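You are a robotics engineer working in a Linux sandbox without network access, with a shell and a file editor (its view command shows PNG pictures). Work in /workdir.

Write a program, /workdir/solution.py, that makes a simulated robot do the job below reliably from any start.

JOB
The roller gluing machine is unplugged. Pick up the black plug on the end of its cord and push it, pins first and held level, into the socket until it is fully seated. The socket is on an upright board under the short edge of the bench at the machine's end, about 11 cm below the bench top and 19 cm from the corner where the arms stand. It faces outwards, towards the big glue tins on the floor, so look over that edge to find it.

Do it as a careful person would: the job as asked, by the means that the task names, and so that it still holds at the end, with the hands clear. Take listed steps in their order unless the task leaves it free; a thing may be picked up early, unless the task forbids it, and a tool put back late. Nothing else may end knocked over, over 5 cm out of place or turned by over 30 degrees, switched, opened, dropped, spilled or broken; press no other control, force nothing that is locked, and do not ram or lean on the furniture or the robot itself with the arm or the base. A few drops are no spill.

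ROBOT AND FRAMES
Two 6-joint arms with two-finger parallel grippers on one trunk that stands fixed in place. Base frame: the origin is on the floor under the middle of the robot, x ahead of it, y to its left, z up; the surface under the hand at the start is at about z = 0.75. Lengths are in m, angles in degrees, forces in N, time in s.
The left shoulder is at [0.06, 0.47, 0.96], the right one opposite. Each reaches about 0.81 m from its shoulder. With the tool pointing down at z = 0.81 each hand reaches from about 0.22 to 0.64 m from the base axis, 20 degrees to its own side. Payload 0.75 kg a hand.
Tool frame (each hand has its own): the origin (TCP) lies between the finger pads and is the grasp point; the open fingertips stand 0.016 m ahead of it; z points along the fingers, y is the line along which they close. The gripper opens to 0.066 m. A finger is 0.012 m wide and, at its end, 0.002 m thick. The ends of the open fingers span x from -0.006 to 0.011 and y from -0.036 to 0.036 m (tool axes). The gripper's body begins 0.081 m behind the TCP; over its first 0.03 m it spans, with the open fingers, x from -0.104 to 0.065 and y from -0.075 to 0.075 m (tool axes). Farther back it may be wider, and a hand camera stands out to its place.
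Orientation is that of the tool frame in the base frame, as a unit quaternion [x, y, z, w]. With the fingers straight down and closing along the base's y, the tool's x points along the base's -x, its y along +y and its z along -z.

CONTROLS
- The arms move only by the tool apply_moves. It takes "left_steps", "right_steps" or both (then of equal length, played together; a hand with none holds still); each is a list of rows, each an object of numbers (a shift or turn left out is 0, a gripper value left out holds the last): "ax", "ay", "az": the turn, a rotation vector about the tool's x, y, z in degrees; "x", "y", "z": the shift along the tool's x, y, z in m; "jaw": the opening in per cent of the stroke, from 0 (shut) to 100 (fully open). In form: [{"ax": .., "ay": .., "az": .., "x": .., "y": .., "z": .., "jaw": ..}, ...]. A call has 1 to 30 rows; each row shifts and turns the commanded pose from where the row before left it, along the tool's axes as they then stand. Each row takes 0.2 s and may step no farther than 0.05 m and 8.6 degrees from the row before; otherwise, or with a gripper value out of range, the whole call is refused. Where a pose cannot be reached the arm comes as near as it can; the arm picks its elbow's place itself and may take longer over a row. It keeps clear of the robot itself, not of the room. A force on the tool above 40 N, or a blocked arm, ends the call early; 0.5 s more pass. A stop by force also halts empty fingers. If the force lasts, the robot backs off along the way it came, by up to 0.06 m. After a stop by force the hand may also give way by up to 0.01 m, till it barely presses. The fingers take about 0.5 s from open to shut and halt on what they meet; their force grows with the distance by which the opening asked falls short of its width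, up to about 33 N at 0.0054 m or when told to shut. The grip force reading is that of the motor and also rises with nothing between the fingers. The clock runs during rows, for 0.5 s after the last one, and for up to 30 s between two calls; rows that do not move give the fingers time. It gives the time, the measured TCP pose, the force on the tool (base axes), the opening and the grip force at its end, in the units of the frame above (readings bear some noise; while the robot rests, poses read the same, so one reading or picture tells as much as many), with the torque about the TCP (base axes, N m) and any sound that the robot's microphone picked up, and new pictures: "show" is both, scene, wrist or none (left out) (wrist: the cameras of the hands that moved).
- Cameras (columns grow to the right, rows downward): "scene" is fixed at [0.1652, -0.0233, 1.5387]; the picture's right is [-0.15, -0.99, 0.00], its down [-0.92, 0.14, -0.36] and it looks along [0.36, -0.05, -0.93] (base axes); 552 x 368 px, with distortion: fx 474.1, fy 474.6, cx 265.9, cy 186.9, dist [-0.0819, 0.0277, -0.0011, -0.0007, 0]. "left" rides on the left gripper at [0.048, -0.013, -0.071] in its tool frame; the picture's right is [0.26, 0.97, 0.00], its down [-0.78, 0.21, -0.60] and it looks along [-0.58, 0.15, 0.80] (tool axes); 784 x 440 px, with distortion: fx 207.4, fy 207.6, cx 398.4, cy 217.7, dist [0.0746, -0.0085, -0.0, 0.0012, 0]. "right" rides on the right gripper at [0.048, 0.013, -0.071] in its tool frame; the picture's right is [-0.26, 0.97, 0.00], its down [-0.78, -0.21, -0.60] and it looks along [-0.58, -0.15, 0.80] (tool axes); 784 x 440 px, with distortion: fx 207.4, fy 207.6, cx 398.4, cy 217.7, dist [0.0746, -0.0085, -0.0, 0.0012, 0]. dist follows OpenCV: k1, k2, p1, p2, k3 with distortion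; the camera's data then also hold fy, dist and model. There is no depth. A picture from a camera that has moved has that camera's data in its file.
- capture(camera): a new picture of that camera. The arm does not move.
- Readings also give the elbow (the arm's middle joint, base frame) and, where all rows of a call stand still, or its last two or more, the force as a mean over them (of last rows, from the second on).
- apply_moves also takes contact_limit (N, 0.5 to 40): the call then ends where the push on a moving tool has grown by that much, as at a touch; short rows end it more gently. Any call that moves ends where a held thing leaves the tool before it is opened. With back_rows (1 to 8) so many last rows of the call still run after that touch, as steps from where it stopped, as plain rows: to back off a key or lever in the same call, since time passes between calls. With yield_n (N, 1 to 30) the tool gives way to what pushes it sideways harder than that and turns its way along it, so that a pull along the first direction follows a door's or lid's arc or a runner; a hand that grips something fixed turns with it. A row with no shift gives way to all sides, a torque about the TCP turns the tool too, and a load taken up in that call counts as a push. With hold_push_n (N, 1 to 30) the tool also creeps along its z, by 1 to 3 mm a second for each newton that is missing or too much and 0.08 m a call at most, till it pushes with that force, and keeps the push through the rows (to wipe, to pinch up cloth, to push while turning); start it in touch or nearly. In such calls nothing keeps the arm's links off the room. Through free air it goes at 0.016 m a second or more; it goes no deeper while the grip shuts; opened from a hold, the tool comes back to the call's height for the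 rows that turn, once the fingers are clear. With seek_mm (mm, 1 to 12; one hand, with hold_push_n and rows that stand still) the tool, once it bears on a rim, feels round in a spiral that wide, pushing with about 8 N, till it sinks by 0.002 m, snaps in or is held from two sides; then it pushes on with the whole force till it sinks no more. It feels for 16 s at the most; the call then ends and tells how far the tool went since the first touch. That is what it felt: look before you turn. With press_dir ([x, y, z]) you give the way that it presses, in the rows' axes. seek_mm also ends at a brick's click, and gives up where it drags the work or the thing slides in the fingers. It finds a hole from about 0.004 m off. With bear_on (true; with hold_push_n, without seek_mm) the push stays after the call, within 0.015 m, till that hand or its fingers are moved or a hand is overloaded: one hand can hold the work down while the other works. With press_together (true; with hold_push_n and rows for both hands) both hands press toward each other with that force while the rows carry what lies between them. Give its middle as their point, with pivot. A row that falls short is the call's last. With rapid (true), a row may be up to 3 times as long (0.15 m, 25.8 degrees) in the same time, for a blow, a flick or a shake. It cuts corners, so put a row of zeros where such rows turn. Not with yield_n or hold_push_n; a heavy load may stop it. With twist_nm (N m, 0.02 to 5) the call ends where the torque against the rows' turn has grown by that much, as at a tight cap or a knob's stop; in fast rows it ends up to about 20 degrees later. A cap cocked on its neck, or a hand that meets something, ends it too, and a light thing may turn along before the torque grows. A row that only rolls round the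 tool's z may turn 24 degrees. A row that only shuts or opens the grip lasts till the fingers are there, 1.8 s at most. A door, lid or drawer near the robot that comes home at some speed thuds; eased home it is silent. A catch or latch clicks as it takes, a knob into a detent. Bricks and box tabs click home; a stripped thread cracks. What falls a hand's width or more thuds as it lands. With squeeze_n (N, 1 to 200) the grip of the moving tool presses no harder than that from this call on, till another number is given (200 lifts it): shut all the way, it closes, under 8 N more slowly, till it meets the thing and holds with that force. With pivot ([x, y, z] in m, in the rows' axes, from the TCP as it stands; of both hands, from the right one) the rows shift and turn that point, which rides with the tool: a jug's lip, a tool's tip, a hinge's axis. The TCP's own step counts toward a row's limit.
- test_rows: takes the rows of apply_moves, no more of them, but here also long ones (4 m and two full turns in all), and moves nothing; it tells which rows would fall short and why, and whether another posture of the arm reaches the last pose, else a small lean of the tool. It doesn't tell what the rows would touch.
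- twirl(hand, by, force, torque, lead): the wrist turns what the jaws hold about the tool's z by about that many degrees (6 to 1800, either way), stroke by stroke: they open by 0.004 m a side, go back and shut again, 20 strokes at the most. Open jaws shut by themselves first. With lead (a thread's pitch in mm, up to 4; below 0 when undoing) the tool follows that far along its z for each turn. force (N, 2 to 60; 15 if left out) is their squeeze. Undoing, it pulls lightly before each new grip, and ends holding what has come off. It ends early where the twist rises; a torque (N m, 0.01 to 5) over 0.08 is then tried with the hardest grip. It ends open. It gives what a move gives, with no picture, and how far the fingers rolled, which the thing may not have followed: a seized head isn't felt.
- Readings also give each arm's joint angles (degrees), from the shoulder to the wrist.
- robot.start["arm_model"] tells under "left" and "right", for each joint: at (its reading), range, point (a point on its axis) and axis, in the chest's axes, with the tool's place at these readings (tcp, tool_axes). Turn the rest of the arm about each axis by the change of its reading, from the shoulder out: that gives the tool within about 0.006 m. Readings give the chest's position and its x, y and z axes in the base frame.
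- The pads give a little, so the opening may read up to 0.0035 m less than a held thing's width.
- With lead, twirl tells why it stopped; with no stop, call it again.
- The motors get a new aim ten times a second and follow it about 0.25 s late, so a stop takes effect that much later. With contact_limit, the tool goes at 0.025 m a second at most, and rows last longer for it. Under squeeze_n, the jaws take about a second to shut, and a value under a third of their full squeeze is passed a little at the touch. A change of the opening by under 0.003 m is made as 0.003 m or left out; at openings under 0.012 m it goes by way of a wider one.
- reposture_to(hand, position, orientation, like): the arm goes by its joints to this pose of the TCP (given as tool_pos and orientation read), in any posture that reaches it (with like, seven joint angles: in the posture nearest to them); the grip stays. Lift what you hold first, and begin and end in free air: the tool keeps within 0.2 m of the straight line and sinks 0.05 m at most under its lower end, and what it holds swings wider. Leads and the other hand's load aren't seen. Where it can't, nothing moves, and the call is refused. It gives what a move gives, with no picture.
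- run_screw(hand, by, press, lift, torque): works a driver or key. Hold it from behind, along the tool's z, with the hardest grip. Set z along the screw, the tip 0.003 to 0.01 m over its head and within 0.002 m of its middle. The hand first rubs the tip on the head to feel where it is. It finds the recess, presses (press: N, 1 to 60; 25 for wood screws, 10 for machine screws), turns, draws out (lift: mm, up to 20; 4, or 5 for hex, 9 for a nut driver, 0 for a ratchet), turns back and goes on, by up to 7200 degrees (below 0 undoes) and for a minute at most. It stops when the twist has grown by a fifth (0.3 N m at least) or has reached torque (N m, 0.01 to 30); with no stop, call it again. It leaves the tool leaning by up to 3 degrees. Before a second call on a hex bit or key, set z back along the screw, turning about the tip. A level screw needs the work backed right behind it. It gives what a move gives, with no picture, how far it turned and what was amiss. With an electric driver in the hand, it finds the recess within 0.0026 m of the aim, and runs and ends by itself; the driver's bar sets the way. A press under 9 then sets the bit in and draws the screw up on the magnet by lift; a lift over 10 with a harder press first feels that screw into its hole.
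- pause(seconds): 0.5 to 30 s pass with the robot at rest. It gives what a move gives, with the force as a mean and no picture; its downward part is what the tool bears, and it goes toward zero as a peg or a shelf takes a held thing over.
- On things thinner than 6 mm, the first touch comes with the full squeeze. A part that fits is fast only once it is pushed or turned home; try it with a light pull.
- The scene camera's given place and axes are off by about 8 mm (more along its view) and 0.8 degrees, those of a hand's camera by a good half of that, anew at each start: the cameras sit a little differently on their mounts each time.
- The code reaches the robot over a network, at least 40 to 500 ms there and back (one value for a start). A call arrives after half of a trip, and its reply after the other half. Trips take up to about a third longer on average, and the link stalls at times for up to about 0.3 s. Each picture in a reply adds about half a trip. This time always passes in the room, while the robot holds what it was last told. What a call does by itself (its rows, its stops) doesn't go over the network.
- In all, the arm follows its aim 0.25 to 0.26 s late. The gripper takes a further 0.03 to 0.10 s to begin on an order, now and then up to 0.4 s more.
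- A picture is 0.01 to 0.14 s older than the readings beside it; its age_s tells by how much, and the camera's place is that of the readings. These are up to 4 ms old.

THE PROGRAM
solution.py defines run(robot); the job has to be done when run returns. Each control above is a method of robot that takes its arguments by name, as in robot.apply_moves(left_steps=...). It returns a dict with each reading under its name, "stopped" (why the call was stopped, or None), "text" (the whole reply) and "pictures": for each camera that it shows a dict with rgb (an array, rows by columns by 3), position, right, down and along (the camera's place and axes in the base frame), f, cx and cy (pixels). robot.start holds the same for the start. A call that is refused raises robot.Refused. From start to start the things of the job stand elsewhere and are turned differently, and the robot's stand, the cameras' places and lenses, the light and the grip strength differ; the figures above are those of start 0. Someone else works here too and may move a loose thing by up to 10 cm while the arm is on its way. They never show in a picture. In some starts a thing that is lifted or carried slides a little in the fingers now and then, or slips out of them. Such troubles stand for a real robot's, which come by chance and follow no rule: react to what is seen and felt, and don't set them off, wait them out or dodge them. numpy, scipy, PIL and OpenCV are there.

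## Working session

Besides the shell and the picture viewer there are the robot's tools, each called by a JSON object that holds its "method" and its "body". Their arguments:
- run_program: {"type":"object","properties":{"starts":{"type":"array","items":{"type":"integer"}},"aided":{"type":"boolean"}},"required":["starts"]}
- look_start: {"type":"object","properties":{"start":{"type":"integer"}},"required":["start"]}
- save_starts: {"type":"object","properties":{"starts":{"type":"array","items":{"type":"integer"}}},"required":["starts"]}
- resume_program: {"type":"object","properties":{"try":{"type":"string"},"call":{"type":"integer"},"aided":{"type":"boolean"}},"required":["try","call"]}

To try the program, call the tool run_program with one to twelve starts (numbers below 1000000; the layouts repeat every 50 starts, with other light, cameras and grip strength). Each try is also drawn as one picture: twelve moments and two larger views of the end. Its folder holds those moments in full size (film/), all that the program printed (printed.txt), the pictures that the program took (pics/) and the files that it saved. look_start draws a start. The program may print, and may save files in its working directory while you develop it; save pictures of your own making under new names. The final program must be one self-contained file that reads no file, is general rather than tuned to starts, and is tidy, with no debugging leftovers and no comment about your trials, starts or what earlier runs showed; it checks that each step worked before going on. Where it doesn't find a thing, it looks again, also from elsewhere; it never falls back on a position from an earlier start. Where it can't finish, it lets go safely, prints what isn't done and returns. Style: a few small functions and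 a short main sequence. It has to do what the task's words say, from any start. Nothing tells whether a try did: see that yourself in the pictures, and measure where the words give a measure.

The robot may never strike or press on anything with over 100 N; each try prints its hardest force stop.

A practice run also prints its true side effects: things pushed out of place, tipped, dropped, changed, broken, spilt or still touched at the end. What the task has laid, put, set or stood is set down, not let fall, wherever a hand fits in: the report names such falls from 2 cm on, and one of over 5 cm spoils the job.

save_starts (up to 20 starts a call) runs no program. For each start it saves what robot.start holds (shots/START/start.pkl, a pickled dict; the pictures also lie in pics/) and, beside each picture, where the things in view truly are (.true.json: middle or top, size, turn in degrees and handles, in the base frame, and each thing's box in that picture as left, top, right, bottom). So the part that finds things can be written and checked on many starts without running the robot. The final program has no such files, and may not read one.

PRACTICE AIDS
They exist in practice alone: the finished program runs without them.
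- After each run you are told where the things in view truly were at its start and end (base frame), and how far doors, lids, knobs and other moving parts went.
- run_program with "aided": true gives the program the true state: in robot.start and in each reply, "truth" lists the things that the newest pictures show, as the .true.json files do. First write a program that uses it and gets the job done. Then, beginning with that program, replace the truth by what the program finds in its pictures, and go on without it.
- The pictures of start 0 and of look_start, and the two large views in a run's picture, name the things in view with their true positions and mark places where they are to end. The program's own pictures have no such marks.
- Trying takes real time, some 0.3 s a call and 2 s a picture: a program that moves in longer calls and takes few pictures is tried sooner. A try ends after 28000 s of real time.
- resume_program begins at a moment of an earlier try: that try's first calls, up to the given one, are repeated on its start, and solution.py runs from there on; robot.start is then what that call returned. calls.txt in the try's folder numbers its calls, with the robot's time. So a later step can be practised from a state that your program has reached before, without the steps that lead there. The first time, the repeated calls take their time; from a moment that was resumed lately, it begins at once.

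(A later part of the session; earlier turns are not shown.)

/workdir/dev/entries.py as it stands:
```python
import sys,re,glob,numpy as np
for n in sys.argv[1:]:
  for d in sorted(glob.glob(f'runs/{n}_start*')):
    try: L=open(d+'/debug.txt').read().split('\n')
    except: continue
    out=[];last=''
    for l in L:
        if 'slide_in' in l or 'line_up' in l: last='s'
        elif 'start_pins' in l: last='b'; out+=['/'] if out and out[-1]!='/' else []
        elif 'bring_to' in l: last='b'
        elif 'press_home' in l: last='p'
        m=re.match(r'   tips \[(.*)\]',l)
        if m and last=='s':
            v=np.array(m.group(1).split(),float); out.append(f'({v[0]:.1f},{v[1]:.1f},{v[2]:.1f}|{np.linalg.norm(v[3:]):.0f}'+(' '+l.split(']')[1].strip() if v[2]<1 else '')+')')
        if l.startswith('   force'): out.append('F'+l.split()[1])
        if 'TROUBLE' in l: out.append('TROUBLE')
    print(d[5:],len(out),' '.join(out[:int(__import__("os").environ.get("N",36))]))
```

{"method": "run_program", "body": {"starts": [214,215,216,218,219,220,221,222,223,224]}}

```text
start 214: the program ran to its end; ended at 109 s after 69 calls; force stops 0; side effects: none; picture: runs/041_start214/film.png
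truly, at the start (base frame, m): roller gluing machine plug middle [0.483, -0.047, 0.771], turned 91.0 degrees; socket middle [0.48, -0.002, 0.64], turned -180.0 degrees; wooden mallet middle [0.744, -0.316, 0.804], turned 151.0 degrees; tangle of rubber bands middle [0.665, -0.12, 0.769], turned 105.0 degrees
truly, at the end (base frame, m): roller gluing machine plug middle [0.48, 0.012, 0.64], turned -1.0 degrees; socket middle [0.48, -0.002, 0.64], turned -180.0 degrees; tangle of rubber bands middle [0.665, -0.12, 0.769], turned 105.0 degrees; roller gluing machine cord middle [0.706, -0.018, 0.578]; tangle of rubber bands middle [0.723, -0.105, 0.769], turned 105.0 degrees; white work tray middle [0.615, -0.385, 0.765], turned 90.0 degrees; batch card middle [0.602, -0.57, 0.759], turned 99.0 degrees; glued block of batch cards middle [0.598, -0.575, 0.755], turned 92.0 degrees; tangle of rubber bands middle [0.687, -0.204, 0.769], turned 105.0 degrees; wooden mallet middle [0.744, -0.316, 0.804], turned 151.0 degrees; rubber band tin middle [0.716, -0.195, 0.769], turned 105.0 degrees; rubber stamp middle [0.595, -0.7, 0.79], turned 90.0 degrees
The plug is seated in the socket.

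start 215: the program ran to its end; ended at 196 s after 129 calls; force stops 0; side effects: none; picture: runs/041_start215/film.png
truly, at the start (base frame, m): roller gluing machine plug middle [0.377, -0.032, 0.769], turned 8.0 degrees; socket middle [0.48, -0.002, 0.64], turned -180.0 degrees; wooden mallet middle [0.745, -0.316, 0.804], turned 151.0 degrees; tangle of rubber bands middle [0.665, -0.12, 0.769], turned 105.0 degrees; tangle of rubber bands middle [0.687, -0.203, 0.769], turned 105.0 degrees; white work tray middle [0.615, -0.385, 0.765], turned 90.0 degrees; tangle of rubber bands middle [0.709, -0.284, 0.769], turned 105.0 degrees; rubber band tin middle [0.716, -0.194, 0.769], turned 105.0 degrees; roller gluing machine cord middle [0.615, 0.003, 0.647]; tangle of rubber bands middle [0.723, -0.105, 0.769], turned 105.0 degrees
truly, at the end (base frame, m): roller gluing machine plug middle [0.48, 0.012, 0.64], turned 1.0 degrees; socket middle [0.48, -0.002, 0.64], turned -180.0 degrees; tangle of rubber bands middle [0.665, -0.12, 0.769], turned 105.0 degrees; roller gluing machine cord middle [0.693, -0.022, 0.569]; tangle of rubber bands middle [0.723, -0.105, 0.769], turned 105.0 degrees; white work tray middle [0.615, -0.385, 0.765], turned 90.0 degrees; batch card middle [0.602, -0.57, 0.759], turned 99.0 degrees; glued block of batch cards middle [0.598, -0.575, 0.755], turned 92.0 degrees; wooden mallet middle [0.745, -0.316, 0.804], turned 151.0 degrees; tangle of rubber bands middle [0.687, -0.203, 0.769], turned 105.0 degrees; rubber stamp middle [0.595, -0.7, 0.79], turned 90.0 degrees; rubber band tin middle [0.716, -0.194, 0.769], turned 105.0 degrees; tangle of rubber bands middle [0.745, -0.187, 0.769], turned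 105.0 degrees
The plug is seated in the socket.

start 216: the program ran to its end; ended at 157 s after 117 calls; force stops 1, the hardest at 40 N; side effects: none; picture: runs/041_start216/film.png
truly, at the start (base frame, m): roller gluing machine plug middle [0.519, -0.174, 0.771], turned 170.0 degrees; socket middle [0.53, -0.002, 0.64], turned -180.0 degrees; wooden mallet middle [0.795, -0.316, 0.804], turned 151.0 degrees; white work tray middle [0.665, -0.385, 0.765], turned 90.0 degrees
truly, at the end (base frame, m): roller gluing machine plug middle [0.53, 0.012, 0.64], turned 2.0 degrees; socket middle [0.53, -0.002, 0.64], turned -180.0 degrees; roller gluing machine cord middle [0.749, -0.001, 0.578]; tangle of rubber bands middle [0.715, -0.12, 0.769], turned 105.0 degrees; tangle of rubber bands middle [0.773, -0.105, 0.769], turned 105.0 degrees; tangle of rubber bands middle [0.737, -0.203, 0.769], turned 105.0 degrees; white work tray middle [0.665, -0.385, 0.765], turned 90.0 degrees; batch card middle [0.652, -0.57, 0.759], turned 99.0 degrees; glued block of batch cards middle [0.648, -0.575, 0.755], turned 92.0 degrees; rubber band tin middle [0.766, -0.194, 0.769], turned 105.0 degrees; tangle of rubber bands middle [0.795, -0.187, 0.769], turned 105.0 degrees; wooden mallet middle [0.795, -0.316, 0.804], turned 151.0 degrees
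The plug is seated in the socket.

start 218: the program ran to its end; ended at 173 s after 122 calls; force stops 0; side effects: none; picture: runs/041_start218/film.png
truly, at the start (base frame, m): roller gluing machine plug middle [0.445, 0.02, 0.771], turned 49.0 degrees; socket middle [0.48, 0.048, 0.64], turned -180.0 degrees; wooden mallet middle [0.744, -0.266, 0.804], turned 151.0 degrees; tangle of rubber bands middle [0.665, -0.07, 0.769], turned 105.0 degrees; tangle of rubber bands middle [0.687, -0.154, 0.769], turned 105.0 degrees
truly, at the end (base frame, m): roller gluing machine plug middle [0.48, 0.062, 0.64], turned -1.0 degrees; socket middle [0.48, 0.048, 0.64], turned -180.0 degrees; tangle of rubber bands middle [0.665, -0.07, 0.769], turned 105.0 degrees; roller gluing machine cord middle [0.706, 0.031, 0.577]; tangle of rubber bands middle [0.723, -0.055, 0.769], turned 105.0 degrees; batch card middle [0.602, -0.52, 0.759], turned 99.0 degrees; glued block of batch cards middle [0.598, -0.525, 0.755], turned 92.0 degrees; white work tray middle [0.615, -0.335, 0.765], turned 90.0 degrees; rubber stamp middle [0.595, -0.65, 0.79], turned 90.0 degrees; tangle of rubber bands middle [0.687, -0.154, 0.769], turned 105.0 degrees; rubber band tin middle [0.716, -0.145, 0.769], turned 105.0 degrees; tangle of rubber bands middle [0.745, -0.137, 0.769], turned 105.0 degrees; wooden mallet middle [0.744, -0.266, 0.804], turned 151.0 degrees
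The plug is seated in the socket.

start 219: the program ran to its end; ended at 327 s after 178 calls; force stops 0; side effects: none; picture: runs/041_start219/film.png
truly, at the start (base frame, m): roller gluing machine plug middle [0.42, -0.109, 0.771], turned -99.0 degrees; socket middle [0.48, -0.002, 0.64], turned -180.0 degrees; wooden mallet middle [0.744, -0.316, 0.804], turned 151.0 degrees; white work tray middle [0.615, -0.385, 0.765], turned 90.0 degrees; tangle of rubber bands middle [0.687, -0.204, 0.769], turned 105.0 degrees; tangle of rubber bands middle [0.665, -0.12, 0.769], turned 105.0 degrees; tangle of rubber bands middle [0.709, -0.285, 0.769], turned 105.0 degrees; rubber band tin middle [0.716, -0.195, 0.769], turned 105.0 degrees; tangle of rubber bands middle [0.745, -0.187, 0.769], turned 105.0 degrees; tangle of rubber bands middle [0.723, -0.105, 0.769], turned 105.0 degrees; tangle of rubber bands middle [0.767, -0.269, 0.769], turned 105.0 degrees; glue pot lid middle [0.77, -0.409, 0.834], turned 90.0 degrees; batch card middle [0.602, -0.57, 0.759], turned 99.0 degrees; roller gluing machine cord middle [0.569, -0.004, 0.665]; glued block of batch cards middle [0.598, -0.575, 0.755], turned 92.0 degrees; yellow pull ring middle [0.721, -0.459, 0.752], turned 98.0 degrees
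truly, at the end (base frame, m): roller gluing machine plug middle [0.48, 0.012, 0.64], turned -1.0 degrees; socket middle [0.48, -0.002, 0.64], turned -180.0 degrees; roller gluing machine cord middle [0.6, 0.018, 0.701]; tangle of rubber bands middle [0.665, -0.12, 0.769], turned 105.0 degrees; tangle of rubber bands middle [0.723, -0.105, 0.769], turned 105.0 degrees; white work tray middle [0.615, -0.385, 0.765], turned 90.0 degrees; batch card middle [0.602, -0.57, 0.759], turned 99.0 degrees; glued block of batch cards middle [0.598, -0.575, 0.755], turned 92.0 degrees; tangle of rubber bands middle [0.687, -0.204, 0.769], turned 105.0 degrees; wooden mallet middle [0.744, -0.316, 0.804], turned 151.0 degrees; rubber band tin middle [0.716, -0.195, 0.769], turned 105.0 degrees; rubber stamp middle [0.595, -0.7, 0.79], turned 90.0 degrees; tangle of rubber bands middle [0.745, -0.187, 0.769], turned 105.0 degrees
Once more: the plug left the right hand.
The plug is seated in the socket.

start 220: the program ran to its end; ended at 636 s after 346 calls; force stops 0; side effects: none; picture: runs/041_start220/film.png
truly, at the start (base frame, m): roller gluing machine plug middle [0.31, -0.077, 0.769], turned -84.0 degrees; socket middle [0.43, -0.002, 0.64], turned -180.0 degrees; wooden mallet middle [0.694, -0.316, 0.804], turned 151.0 degrees; tangle of rubber bands middle [0.615, -0.12, 0.769], turned 105.0 degrees; roller gluing machine cord middle [0.501, -0.002, 0.67]; tangle of rubber bands middle [0.637, -0.204, 0.769], turned 105.0 degrees
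truly, at the end (base frame, m): roller gluing machine plug middle [0.345, -0.086, 0.775], turned -96.0 degrees; socket middle [0.43, -0.002, 0.64], turned -180.0 degrees; white work tray middle [0.565, -0.385, 0.765], turned 90.0 degrees; batch card middle [0.552, -0.57, 0.759], turned 99.0 degrees; glued block of batch cards middle [0.548, -0.575, 0.755], turned 92.0 degrees; wooden mallet middle [0.695, -0.316, 0.803], turned 151.0 degrees; rubber stamp middle [0.545, -0.7, 0.79], turned 90.0 degrees; yellow pull ring middle [0.671, -0.459, 0.752], turned 98.0 degrees; glue pot lid middle [0.72, -0.409, 0.834], turned 90.0 degrees; tangle of rubber bands middle [0.659, -0.285, 0.769], turned 105.0 degrees; tally sheet middle [0.687, -0.557, 0.764], its own corners [[0.772, -0.627, 0.763], [0.781, -0.5, 0.764], [0.602, -0.487, 0.764], [0.593, -0.615, 0.763]], 100% lying open
Once more: the pins did not go into the holes.
Once more: the plug sits askew in the left hand.
Once more: the plug sits askew in the left hand.
Once more: the plug sits askew in the left hand.
Once more: the plug is not where it should be.
The plug is not seated: the plug is not where it should be.

start 221: the program ran to its end; ended at 150 s after 94 calls; force stops 0; side effects: none; picture: runs/041_start221/film.png
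truly, at the start (base frame, m): roller gluing machine plug middle [0.469, -0.149, 0.771], turned 87.0 degrees; socket middle [0.48, -0.052, 0.64], turned -180.0 degrees; wooden mallet middle [0.744, -0.366, 0.804], turned 151.0 degrees; tangle of rubber bands middle [0.665, -0.17, 0.769], turned 105.0 degrees; tangle of rubber bands middle [0.687, -0.254, 0.769], turned 105.0 degrees; white work tray middle [0.615, -0.435, 0.765], turned 90.0 degrees; rubber band tin middle [0.716, -0.245, 0.769], turned 105.0 degrees; tangle of rubber bands middle [0.709, -0.335, 0.769], turned 105.0 degrees; tangle of rubber bands middle [0.723, -0.155, 0.769], turned 105.0 degrees
truly, at the end (base frame, m): roller gluing machine plug middle [0.48, -0.038, 0.64], turned 0.0 degrees; socket middle [0.48, -0.052, 0.64], turned -180.0 degrees; tangle of rubber bands middle [0.665, -0.17, 0.769], turned 105.0 degrees; roller gluing machine cord middle [0.707, -0.061, 0.576]; tangle of rubber bands middle [0.723, -0.155, 0.769], turned 105.0 degrees; white work tray middle [0.615, -0.435, 0.765], turned 90.0 degrees; wooden mallet middle [0.744, -0.366, 0.804], turned 151.0 degrees; batch card middle [0.602, -0.62, 0.759], turned 99.0 degrees; glued block of batch cards middle [0.598, -0.625, 0.755], turned 92.0 degrees; tangle of rubber bands middle [0.687, -0.254, 0.769], turned 105.0 degrees; rubber band tin middle [0.716, -0.245, 0.769], turned 105.0 degrees; tangle of rubber bands middle [0.745, -0.237, 0.769], turned 105.0 degrees
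The plug is seated in the socket.

start 222: the program ran to its end; ended at 120 s after 79 calls; force stops 0; side effects: none; picture: runs/041_start222/film.png
truly, at the start (base frame, m): roller gluing machine plug middle [0.427, -0.121, 0.769], turned 57.0 degrees; socket middle [0.48, -0.002, 0.64], turned -180.0 degrees; wooden mallet middle [0.744, -0.316, 0.804], turned 151.0 degrees
truly, at the end (base frame, m): roller gluing machine plug middle [0.48, 0.012, 0.64], turned 1.0 degrees; socket middle [0.48, -0.002, 0.64], turned -180.0 degrees; roller gluing machine cord middle [0.702, -0.006, 0.57]; white work tray middle [0.615, -0.385, 0.765], turned 90.0 degrees; batch card middle [0.602, -0.57, 0.759], turned 99.0 degrees; glued block of batch cards middle [0.598, -0.575, 0.755], turned 92.0 degrees; wooden mallet middle [0.744, -0.316, 0.804], turned 151.0 degrees; rubber band tin middle [0.716, -0.195, 0.769], turned 105.0 degrees
The plug is seated in the socket.

start 223: the program ran to its end; ended at 118 s after 76 calls; force stops 0; side effects: none; picture: runs/041_start223/film.png
truly, at the start (base frame, m): roller gluing machine plug middle [0.505, -0.136, 0.769], turned 46.0 degrees; socket middle [0.48, -0.002, 0.64], turned -180.0 degrees; wooden mallet middle [0.745, -0.316, 0.804], turned 151.0 degrees; tangle of rubber bands middle [0.665, -0.12, 0.769], turned 105.0 degrees; tangle of rubber bands middle [0.687, -0.203, 0.769], turned 105.0 degrees; white work tray middle [0.615, -0.385, 0.765], turned 90.0 degrees; tangle of rubber bands middle [0.709, -0.284, 0.769], turned 105.0 degrees; rubber band tin middle [0.716, -0.194, 0.769], turned 105.0 degrees; tangle of rubber bands middle [0.723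, -0.105, 0.769], turned 105.0 degrees; tangle of rubber bands middle [0.745, -0.187, 0.769], turned 105.0 degrees
truly, at the end (base frame, m): roller gluing machine plug middle [0.48, 0.012, 0.64], turned 1.0 degrees; socket middle [0.48, -0.002, 0.64], turned -180.0 degrees; tangle of rubber bands middle [0.665, -0.12, 0.769], turned 105.0 degrees; roller gluing machine cord middle [0.713, 0.007, 0.583]; tangle of rubber bands middle [0.723, -0.105, 0.769], turned 105.0 degrees; white work tray middle [0.615, -0.385, 0.765], turned 90.0 degrees; batch card middle [0.602, -0.57, 0.759], turned 99.0 degrees; glued block of batch cards middle [0.598, -0.575, 0.755], turned 92.0 degrees; wooden mallet middle [0.745, -0.316, 0.804], turned 151.0 degrees; rubber band tin middle [0.716, -0.194, 0.769], turned 105.0 degrees
The plug is seated in the socket.

start 224: the program ran to its end; ended at 153 s after 96 calls; force stops 0; side effects: none; picture: runs/041_start224/film.png
truly, at the start (base frame, m): roller gluing machine plug middle [0.39, -0.097, 0.771], turned 95.0 degrees; socket middle [0.48, -0.002, 0.64], turned -180.0 degrees; wooden mallet middle [0.745, -0.316, 0.804], turned 151.0 degrees; white work tray middle [0.615, -0.385, 0.765], turned 90.0 degrees; tangle of rubber bands middle [0.665, -0.12, 0.769], turned 105.0 degrees; tangle of rubber bands middle [0.687, -0.203, 0.769], turned 105.0 degrees; tangle of rubber bands middle [0.709, -0.284, 0.769], turned 105.0 degrees; rubber band tin middle [0.716, -0.194, 0.769], turned 105.0 degrees; tangle of rubber bands middle [0.723, -0.105, 0.769], turned 105.0 degrees; tangle of rubber bands middle [0.745, -0.187, 0.769], turned 105.0 degrees
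truly, at the end (base frame, m): roller gluing machine plug middle [0.48, 0.012, 0.64], turned 0.0 degrees; socket middle [0.48, -0.002, 0.64], turned -180.0 degrees; tangle of rubber bands middle [0.665, -0.12, 0.769], turned 105.0 degrees; roller gluing machine cord middle [0.702, -0.018, 0.575]; tangle of rubber bands middle [0.723, -0.105, 0.769], turned 105.0 degrees; white work tray middle [0.615, -0.385, 0.765], turned 90.0 degrees; batch card middle [0.602, -0.57, 0.759], turned 99.0 degrees; glued block of batch cards middle [0.598, -0.575, 0.755], turned 92.0 degrees; tangle of rubber bands middle [0.687, -0.203, 0.769], turned 105.0 degrees; wooden mallet middle [0.745, -0.316, 0.804], turned 151.0 degrees; rubber band tin middle [0.716, -0.194, 0.769], turned 105.0 degrees; rubber stamp middle [0.595, -0.7, 0.79], turned 90.0 degrees; tangle of rubber bands middle [0.745, -0.187, 0.769], turned 105.0 degrees
The plug is seated in the socket.
```

```bash
cd /workdir && N=90 python dev/entries.py 041 | cut -c1-1100 | grep "215\|216\|218\|219\|220"; grep "held\|TROUBLE\|^grip\|boot" runs/041_start220/debug.txt | cut -c1-150
```

```text
041_start215 38 (-0.3,0.5,8.0|0) (0.5,0.6,4.7|1) (-1.0,-0.4,1.6|1) (-0.7,-1.0,-1.2|1 ) F3 (-1.4,0.9,-1.3|1 ) F5 (-0.2,1.8,-1.4|1 ) F7 (0.1,2.0,-1.9|1 ) / (-1.4,0.9,7.5|0) (-1.2,0.1,3.7|0) (-1.9,0.2,1.2|0) (-0.1,-0.6,-0.2|0 ) F3 (-1.3,-0.6,-1.4|1 ) F5 (-4.8,4.6,-0.5|1 ) F7 (-4.9,4.8,-0.5|4 ) / (0.3,0.6,9.4|0) (-0.8,0.8,4.5|0) (0.2,1.0,2.2|0) (0.3,0.7,-1.7|0 ) F3 (-0.3,0.7,-3.0|0 ) F5 (-0.3,0.7,-4.2|0 ) F7 (-0.1,0.9,-5.5|1 ) F9 (-0.1,1.0,-6.6|0 ) F11 (0.0,0.9,-7.7|1 ) F13 (0.2,0.9,-9.7|1 )
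041_start216 25 (-3.6,2.7,5.4|1) (-1.1,1.0,1.6|0) (-0.8,0.4,-1.9|0 ) F3 (0.0,1.3,-2.3|1 ) F5 (0.2,1.5,-2.8|1 ) F7 (0.2,1.7,-3.0|1 ) / (-0.6,-1.6,7.4|1) (0.7,-1.8,1.8|2) (-0.8,-0.1,-1.4|1 ) F3 (-0.4,0.3,-1.9|1 ) F5 (-0.1,0.6,-3.6|2 ) F7 (0.3,0.8,-5.4|3 ) F9 (0.5,0.9,-7.1|3 ) F11 (0.6,1.1,-8.4|3 ) F13 (0.7,1.3,-10.6|2 )
041_start218 29 (0.1,1.4,7.3|1) (-1.1,1.2,5.1|1) (-0.6,0.4,2.0|1) (-0.0,0.4,0.3|0 ) F3 (0.0,0.4,0.4|1 ) F5 (0.2,0.4,-0.2|1 ) F7 (0.1,0.4,-0.5|2 ) / (-3.2,2.9,6.9|1) (0.2,-0.0,3.2|0) (-0.6,0.2,1.7|0) (-0.1,1.8,0.4|1 ) (0.9,-0.8,1.3|1) (-0.3,0.5,-2.0|1 ) F3 (-0.4,0.5,-3.8|1 ) F5 (-0.3,0.4,-4.6|1 ) F7 (-0.2,0.6,-5.8|1 ) F9 (-0.2,0.7,-6.3|1 ) F11 (-0.1,0.7,-7.9|1 ) F13 (-0.1,0.7,-11.0|1 )
041_start219 51 TROUBLE / (-0.6,1.3,9.6|0) (-0.4,1.1,5.1|0) (-0.9,1.4,3.3|0) (0.3,-0.4,0.8|0 ) F3 (-1.7,0.1,-1.4|0 ) F5 (-4.3,3.7,-0.8|2 ) F7 (-5.0,4.0,-1.1|5 ) / (-1.2,1.2,9.6|0) (-1.0,-0.2,6.5|0) (-1.2,1.9,4.3|0) (2.2,-1.3,2.6|1) (1.7,-1.8,1.4|1) (-2.2,2.2,3.8|0) (-2.6,1.3,2.3|0) (-2.5,0.1,1.0|0) (-0.2,-0.0,1.1|1) (-1.0,0.3,-1.0|1 ) F3 (-1.3,0.1,-1.6|1 ) F5 (-1.3,1.8,-1.7|1 ) F7 (-0.8,2.0,-1.9|1 ) / (-0.7,2.0,8.4|0) (1.3,0.6,4.4|0) (0.9,-0.0,2.6|0) (0.3,2.9,0.5|1 ) (-2.9,3.8,1.7|1) (0.0,0.5,1.3|0) (1.9,2.6,0.3|1 ) (0.6,0.3,2.4|0) (1.0,1.2,-1.6|0 ) F3 (-0.1,2.1,-2.8|0 ) F5 (-0.1,1.7,-4.8|1 ) F7 (-0.1,1.7,-5.7|0 ) F9 (-0.0,1.8,-6.9|0 ) F11 (0.1,1.8,-8.0|1 ) F13 (0.1,1.8,-9.6|1 )
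041_start220 67 (-1.9,2.4,8.8|1) (-0.8,1.5,5.7|1) (-2.4,1.0,1.9|1) (-2.1,0.1,0.7|1 ) F3 (-0.7,-1.0,-1.4|1 ) F5 (-0.8,1.1,-2.1|2 ) F7 (0.2,1.5,-2.7|2 ) / (-0.4,0.6,7.5|0) (-1.7,1.0,3.9|1) (-0.3,0.3,1.6|1) (0.4,0.2,-2.2|0 ) F3 (-0.2,1.6,-2.1|0 ) F5 (-0.1,1.6,-2.2|1 ) F7 (-0.3,1.5,-2.1|1 ) / (-2.5,1.6,7.4|0) (-2.2,2.1,3.9|1) (-1.3,0.9,1.5|1) (-0.7,1.4,-1.6|1 ) F3 (-0.5,1.9,-1.9|1 ) F5 (-0.5,1.9,-2.0|1 ) F7 (-0.5,2.0,-2.0|1 ) / (-3.0,1.3,7.3|1) (-2.2,0.9,3.2|1) (-1.7,0.6,2.0|0) (-0.4,-0.2,-1.1|1 ) F3 (-1.1,0.1,-1.8|1 ) F5 (-1.4,1.2,-1.6|1 ) F7 (-1.1,1.4,-1.7|1 ) / (0.1,1.9,7.7|1) (-1.4,1.6,4.2|1) (-1.8,1.8,1.1|1) (-2.4,2.0,-1.2|1 ) (-1.5,2.5,2.8|1) (0.3,1.4,2.2|1) (-1.6,1.8,-1.0|1 ) F3 (-1.0,1.0,-2.2|1 ) F5 (-0.3,0.9,-2.7|0 ) F7 (-0.1,1.2,-2.7|1 ) / TROUBLE / TROUBLE / TROUBLE / TROUBLE TROUBLE TROUBLE
grip [ 3.3 12.9  7.2] [-0.2 -0.7 -0.7] [  45.5   37.7   92.3   26.9   57.5 -152.1] [  34.8   30.8  106.    65.    47.2 -118.6] True
   boot [ 0.5 -1.1 -0.4 -0.1  0.3 -0.5]
   held [ 0.3 -0.3 -1.5  3.5 -7.3  2. ]
   held [-2.1  0.8  1.4  4.8 -6.7  3.4]
TROUBLE the pins did not go into the holes
grip [ 1.7 13.1  7.4] [-0.1 -0.7 -0.7] [  41.4   39.7   87.8   26.4   51.5 -121.8] [  34.8   30.8  106.    65.    47.2 -118.6] True
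   boot [ 2.7 -4.1 -5.3  1.3 -0.8 -0.3]
   boot [ 0.5 -1.9 -0.7  0.6  1.3 -0.2]
   held [ 4.   0.7 -2.5 -2.4 -1.   1.2]
   held [-5.   1.1  3.7  3.6 27.   6.2]
TROUBLE the plug sits askew in the left hand
grip [-1.7 13.1  7.4] [ 0.1 -0.7 -0.7] [  40.    30.8  111.7   60.9   28.9 -157.3] [  34.8   30.8  106.    65.    47.2 -118.6] True
grip [ 0.  17.4  3.2] [ 0.  -0.7 -0.7] [ 50.8  26.2 122.6 166.6   9.6 -77. ] [ 34.3  31.2 106.4  65.5  47.2  60.1] True
   boot [-1.2  0.   0.2  0.1  0.7  0.2]
   held [-0.4  0.5 -0.2 -0.7 -2.3 -0.7]
   held [-11.6   2.3   5.7   0.5  20.   15.3]
TROUBLE the plug sits askew in the left hand
grip [-3.3 12.2  7.7] [ 0.2 -0.3 -0.9] [ 59.8  30.5 110.5 -52.5  28.6 154.4] [ 43.9  29.2  97.   24.4  46.5 103. ] True
   boot [-1.6 -1.7  1.4  0.3  0.2 -0.3]
   boot [-1.1 -0.2 -0.2  0.2 -0.3  0.1]
   held [-2.6  1.6 -1.8 -0.4 -0.9  2.2]
   held [-0.8  2.1 -2.5 -4.2 22.9 -2. ]
TROUBLE the plug sits askew in the left hand
grip [-3.3  9.2  9.1] [ 0.2 -0.5 -0.8] [ 35.4  65.8  31.2 -12.4  97.   72.7] [ 40.5  28.8 100.9  40.5  44.  -92.7] True
TROUBLE the plug is not where it should be
grip [-3.3  9.2  9.1] [ 0.2 -0.5 -0.8] [ 35.3  68.5  26.  -12.8 100.3  73.5] [ 40.5  28.8 100.9  40.5  44.  -92.7] True
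TROUBLE the plug is not where it should be
```

```bash
cd /workdir && sed -n '7,75p' runs/041_start220/debug.txt | sed 's/fetch_and_start>//; s/>go>reach>lead_to//' | cut -c1-190
```

```text
c4 t8 #4 find_plug>plug_on_bench plug 0.73 at [304.3 -75.5 778.1] [-82.8   0.2   0. ] d [  3.6   1.2   3.1   0.2  -0.1 -82.8] (0.1s) 
  c5 find_plug right p[ 254.3 -129.3  890.6] q[ 63.5   4.7 121.2 -10.9  35.5  26.3] lag[ 0.5  0.8  0.2 -0.  -0.4  0.4] w66.0 F[ 0.5 -0.9  7.1] {'jaw': 100}
c6 t14 #5 find_plug>look tips 0.91 at [ 254.1 -124.8  882. ] [ 45.4  -0.3 159.9] d [-0.1  1.8  8.2  0.2  0.1 -0.2] (0.4s) 
c6 t14 #6 find_plug>plug_on_bench plug 0.73 at [309.6 -95.  772.4] [-87.6  26.5   1.8] d [  8.9   5.7  -2.6  22.4 -18.8 -85.5] (1.6s) 
c6 t14 #7 find_plug>plug_on_bench plug 0.67 at [309.4 -95.3 773. ] [-82.    7.4  -0.2] d [20.2  2.5 -5.1  7.2 -0.1  0.9] (0.1s) 
grip [ 3.3 12.9  7.2] [-0.2 -0.7 -0.7] [  45.5   37.7   92.3   26.9   57.5 -152.1] [  34.8   30.8  106.    65.    47.2 -118.6] True
  c7 pick_up>reach>lead_to right p[335.3 -79.3 879.7] q[  45.8   25.7   92.4   26.5   57.5 -151.6] lag[-0.2  0.6 -0.3  0.4  0.1 -0.5] w66.0 F[-11.8 -11.5  -0.1] 
  c8 pick_up>hover right p[316.8 -97.7 834.7] q[  45.7   31.9   91.4   25.3   63.4 -148.7] lag[-0.3  0.7 -0.4 -0.   0.3 -0.2] w66.0 F[-13.3 -11.9   0. ] {'stride': 0.02}
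c9 t23 #8 pick_up>hover>look tips 0.91 at [313.7 -98.5 825.4] [179.4 -12.9 161. ] d [-0.1  2.3  8.5  0.1  0.1 -0.1] (0.3s) 
c9 t23 #9 pick_up>hover>follow plug 0.84 at [305.7 -81.1 783.6] [-86.6  26.6  -0.4] d [-14.4   2.   11.1   0.1  -1.7   0.9] (0.2s) 
  c10 pick_up>hover right p[313.  -82.3 815.8] q[  47.9   35.7   88.3   24.    62.7 -146.2] lag[ 0.   0.6 -0.3 -0.1 -0.3  0.1] w66.0 F[-10.5 -12.2   3.8] {'stride': 0.02}
c11 t26 #10 pick_up>hover>look tips 0.91 at [310.3 -82.7 807.3] [179.9 -11.4 161.6] d [-0.2  1.9  8.5  0.1  0.1 -0.1] (0.4s) 
c11 t26 #11 pick_up>hover>follow plug 0.81 at [305.8 -81.9 783.3] [-86.1  26.3  -0.6] d [ 0.8 -0.1 -0.4 -0.3  0.   0.4] (0.1s) 
  c12 pick_up right p[315.7 -84.4 796. ] q[  47.5   38.1   88.2   24.3   61.1 -147.5] lag[-0.1  0.7 -0.1  0.  -0.3  0.2] w66.0 F[-5.7 -5.2  5.2] {'stride': 0.015}
  c13 pick_up>take>grip right p[315.7 -84.1 795.5] q[  47.5   38.2   88.1   24.3   61.1 -147.5] lag[-0.1  0.6 -0.1 -0.  -0.2  0.2] w37.1 F[-8.6 -8.3  4.5] {'jaw': 0, 'rest': 2}
  c14 pick_up right p[315.5 -85.2 834.6] q[  47.4   34.2   86.9   23.3   66.5 -145.5] lag[ 0.  -2.  -0.  -0.  -0.4  0.3] w36.9 F[  0.4   0.4 -10.7] {'stride': 0.015}
  c15 pick_up>reach>lead_to right p[369.8 -92.4 878. ] q[  34.8   24.7  105.8   64.8   47.4 -118.7] lag[-0.1 -1.8  0.6  0.2 -0.6  0.1] w36.9 F[13.3  9.  -6.8] {'stride': 0.02}
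  c16 pick_up>reach>lead_to right p[359.4 -99.8 826.6] q[  34.9   30.8  106.2   65.    47.  -118.6] lag[-0.2  0.7  0.3  0.  -0.3 -0. ] w36.8 F[-2.   0.9  3.8] {'stride': 0.02}
  c17 hand_over left p[357.   19.7 872.1] q[ 41.8  31.4 101.5  83.6  44.1  96.6] lag[ 0.3 -1.6  0.1 -0.6 -0.7  0.8] w66.0 F[10.7 -9.  -7.4] {'stride': 0.04, 'jaw': 100}
c18 t38 #12 hand_over>look tips 0.87 at [349.8  16.7 865.4] [ 104.4   29.5 -129.1] d [-6.8  2.9  6.6  0.  -0.1 -0. ] (0.5s) 
c18 t38 #13 hand_over>plug_on_offer plug 0.75 at [343.2 -84.6 787.4] [-158.4    1.    -1.2] d [ 11.7  -5.8 -31.7   0.9  -1.1   6.6] (2.9s) 
  c19 hand_over left p[332.7  -8.1 816.1] q[ 48.2  37.9 104.1 104.3  36.7  82.8] lag[ 0.3  0.7  0.7  1.1 -0.3 -0.9] w66.0 F[ 3.5 -0.4  3.5] {'stride': 0.0225, 'jaw': 100}
c20 t44 #14 hand_over>plug_on_offer plug 0.76 at [336.8 -86.5 787.5] [-157.2    3.8   -1.5] d [ 6.6 -0.6 -0.1  2.9 -0.3  1.2] (0.4s) 
  c21 hand_over left p[324.2 -28.8 798.7] q[ 51.1  42.  102.5 115.5  36.8  74.1] lag[ 0.4  0.9 -0.3  0.7  0.6 -0.6] w30.2 F[-5.8 10.7  8.2] {'stride': 0.01, 'jaw': 45}
c22 t47 #15 hand_over>plug_on_offer plug 0.75 at [334.2 -87.5 786.6] [-155.4    5.3   -0.8] d [ 2.7 -0.1 -0.9  1.5  0.8  1.8] (0.4s) 
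  c23 hand_over left p[322.4 -45.5 785.9] q[ 53.4  45.  100.1 122.5  35.3  69.1] lag[ 0.8  1.  -0.5  0.8  0.1 -0.4] w30.2 F[-5.7 14.   8.9] {'stride': 0.01}
  c24 hand_over left p[321.1 -47.2 784.8] q[ 53.4  45.5  99.8 122.9  35.9  68.7] lag[ 0.7  0.7 -0.4  0.5  0.3 -0. ] w30.2 F[-6.4 11.2  8. ] {'stride': 0.01}
  c25 hand_over left p[322.2 -49.4 791.5] q[ 53.5  44.8  99.7 122.9  35.9  69.1] lag[ 0.7 -1.4 -0.3  0.5  0.3 -0.4] w30.2 F[ 0.4  5.3 -8.4] {'stride': 0.01}
  c26 hand_over left p[319.3 -49.6 786.8] q[ 53.8  45.3  99.7 123.3  35.9  68.6] lag[0.4 0.8 0.6 0.1 0.3 0.1] w30.2 F[3.1 0.6 6.3] {'stride': 0.01}
c27 t53 #16 hand_over>plug_on_offer plug 0.75 at [332.8 -88.5 786.7] [-156.1    5.    -0.3] d [ 1.7  0.3  0.1 -0.3  0.5 -0.7] (0.3s) 
   boot [ 0.5 -1.1 -0.4 -0.1  0.3 -0.5]
  c28 hand_over>take>grip left p[318.2 -49.4 785.5] q[ 53.8  45.4  99.7 122.9  35.9  68.7] lag[ 0.4  0.7  0.6  0.5  0.3 -0.1] w10.1 F[ 2.1 -0.2  5.3] {'jaw': 0, 'rest': 2}
  c29 hand_over>grip right p[ 359.1 -100.6  823.5] q[  34.8   31.1  106.3   65.3   46.8 -119. ] lag[-0.1  0.3  0.1 -0.3 -0.1  0.4] w65.7 F[3.9 2.6 3.1] {'jaw': 100, 'rest': 2}
  c30 hand_over right p[ 371.6 -140.2  869.9] q[  29.1   23.3  108.8   59.7   52.4 -116.1] lag[-0.2 -1.4  0.4 -0.3  0.2  0.1] w65.7 F[11.2  8.2 -6.8] 
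  c31 hand_over>reach>lead_to right p[ 332.3 -448.6 1006. ] q[  3.8 -16.3 117.7   0.9  76.9   3.5] lag[ 0.  -1.3  0.7 -0.9  0.2  0.5] w65.7 F[13.5  0.4  1. ] 
c32 t64 #17 hand_over>check_hold>follow plug 0.86 at [332.6 -87.8 784. ] [-153.7    8.4   -8.3] d [-3.7  0.9  1.7  4.2 -7.4  2.4] (0.1s) 
   held [ 0.3 -0.3 -1.5  3.5 -7.3  2. ]
  c33 start_pins left p[414.3  91.2 817.6] q[  40.6   29.2  109.5   81.    16.9 -103.1] lag[-0.1 -1.6  0.5  0.6 -0.5 -1.1] w9.6 F[ 10.4 -10.1 -10.3] {'stride': 0.02}
c34 t71 #18 start_pins>check_hold>follow plug 0.83 at [415.5  88.5 776. ] [ 10.5 -85.6  12. ] d [-2.2  1.4  2.7  1.3  0.4  1.4] (0.1s) 
   held [-2.1  0.8  1.4  4.8 -6.7  3.4]
  c35 start_pins left p[417.3 103.7 703.9] q[  38.1   46.8  106.3  114.8   22.  -141.7] lag[-0.2  0.7 -0.3  1.  -0.1 -1.1] w9.6 F[-6.7  7.2  8.3] {'stride': 0.015}
   pads 0.76 [-0.1  0.1  0.1 -0.5 -0.3 -1.5]
c36 t75 #19 start_pins>sight>plug_in_fingers plug 0.76 at [417.8 100.3 661.6] [ 29.6 -85.1  30.6] d [-0.   0.3 -0.7 -0.1 -1.9  0.4] (0.1s) 
c36 t75 #20 start_pins>sight>follow socket 0.88 at [417.6  13.2 627.5] [-22.4 -86.9 -20.8] d [  1.1 -10.7   0.5  -0.2   0.1  -0.1] (0.3s) 
   tips [ -1.6 -29.4  57.9   0.8  -0.1   3.4] 
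  c37 start_pins left p[414.   76.1 686.1] q[  41.6   51.2  102.1  124.3   21.3 -149.9] lag[ 0.2  0.7 -0.4  1.2 -0.3 -1.3] w9.6 F[-7.1  8.9  8.9] {'stride': 0.015}
   pads 0.75 [ 0.   0.1  0.1  0.2  0.  -0.4]
c38 t77 #21 start_pins>sight>plug_in_fingers plug 0.76 at [415.8  72.3 643.2] [  4.5 -85.7   6.6] d [ 0.2  0.3 -0.3  1.  -0.2  0.4] (0.1s) 
c38 t77 #22 start_pins>sight>follow socket 0.85 at [416.8  12.8 628.8] [-22.1 -87.3 -20.2] d [-0.8 -1.4 -0.3 -0.3  0.3  0.1] (0.1s) 
   tips [ -3.  -11.4  29.3   0.9  -0.    1.1] 
  c39 start_pins left p[414.4  61.4 674.3] q[  43.    54.1   98.8  127.    20.9 -151.6] lag[ 0.   0.4 -0.1  0.7  0.1 -0.8] w9.6 F[-6.5  9.3  8.4] {'stride': 0.015}
   pads 0.74 [ 0.   0.1  0.2 -0.1  0.  -0.2]
c40 t80 #23 start_pins>sight>plug_in_fingers plug 0.75 at [416.6  57.2 632.2] [ -4.5 -86.1  -2.4] d [ 0.2  0.2 -0.3  0.7  0.1  0.3] (0.1s) 
c40 t80 #24 start_pins>sight>follow socket 0.84 at [416.6  12.2 629.2] [-21.3 -87.1 -19.9] d [-0.1 -0.4 -0.7  0.2 -0.5 -0. ] (0.2s) 
   tips [-1.5 -0.7 14.4  0.5  0.4  0.4] 
  c41 start_pins>line_up left p[413.2  56.  671.7] q[  43.8   54.7   98.   128.8   20.3 -152.2] lag[ 0.1  0.6 -0.5  0.2 -0.1 -0.5] w9.5 F[-6.3  9.7  8.9] {'stride': 0.01}
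   pads 0.76 [ 0.   0.1  0.   0.1  0.  -0. ]
c42 t82 #25 start_pins>line_up>sight>plug_in_fingers plug 0.76 at [415.5  51.9 629.7] [ -0.6 -86.1   1.3] d [ 0.1 -0.  -0.   0.8  0.7  0.6] (0.1s) 
   track 0.83 [-0.2 -0.6 -0.1  0.   0.   0. ]
   tips [-1.9  2.4  8.8  0.5 -0.2  0.5] 
  c43 start_pins>line_up left p[414.6  52.8 672.1] q[  44.    55.    97.3  128.4   20.1 -151.9] lag[ 0.2  0.5 -0.3  0.9  0.3 -0.8] w9.5 F[-7.1  9.   8.5] {'stride': 0.01}
   pads 0.76 [0.  0.  0.  0.4 0.1 0.5]
c44 t84 #26 start_pins>line_up>sight>plug_in_fingers plug 0.77 at [417.1  48.6 630.3] [ -7.8 -86.   -5.5] d [0.1 0.1 0.  1.  0.8 0.4] (0.1s) 
   track 0.82 [ 0.1  0.1 -0.1 -0.   0.   0. ]
   tips [-0.8  1.5  5.7  0.7  0.7  0.3] 
  c45 start_pins>line_up left p[413.1  49.1 672.9] q[  44.4   55.    96.9  128.3   20.1 -151.4] lag[ 0.   0.6 -0.4  0.5  0.5 -0.3] w9.5 F[-6.7  9.4  9.3] {'stride': 0.01}
   pads 0.79 [-0.   0.  -0.   0.1  0.   0.1]
c46 t86 #27 start_pins>line_up>sight>plug_in_fingers plug 0.79 at [415.4  45.  630.6] [-10.  -86.2  -7.7] d [ 0.1 -0.  -0.1  0.6  0.4 -0. ] (0.1s) 
   track 0.8 [-0.   0.   0.2  0.   0.   0. ]
```

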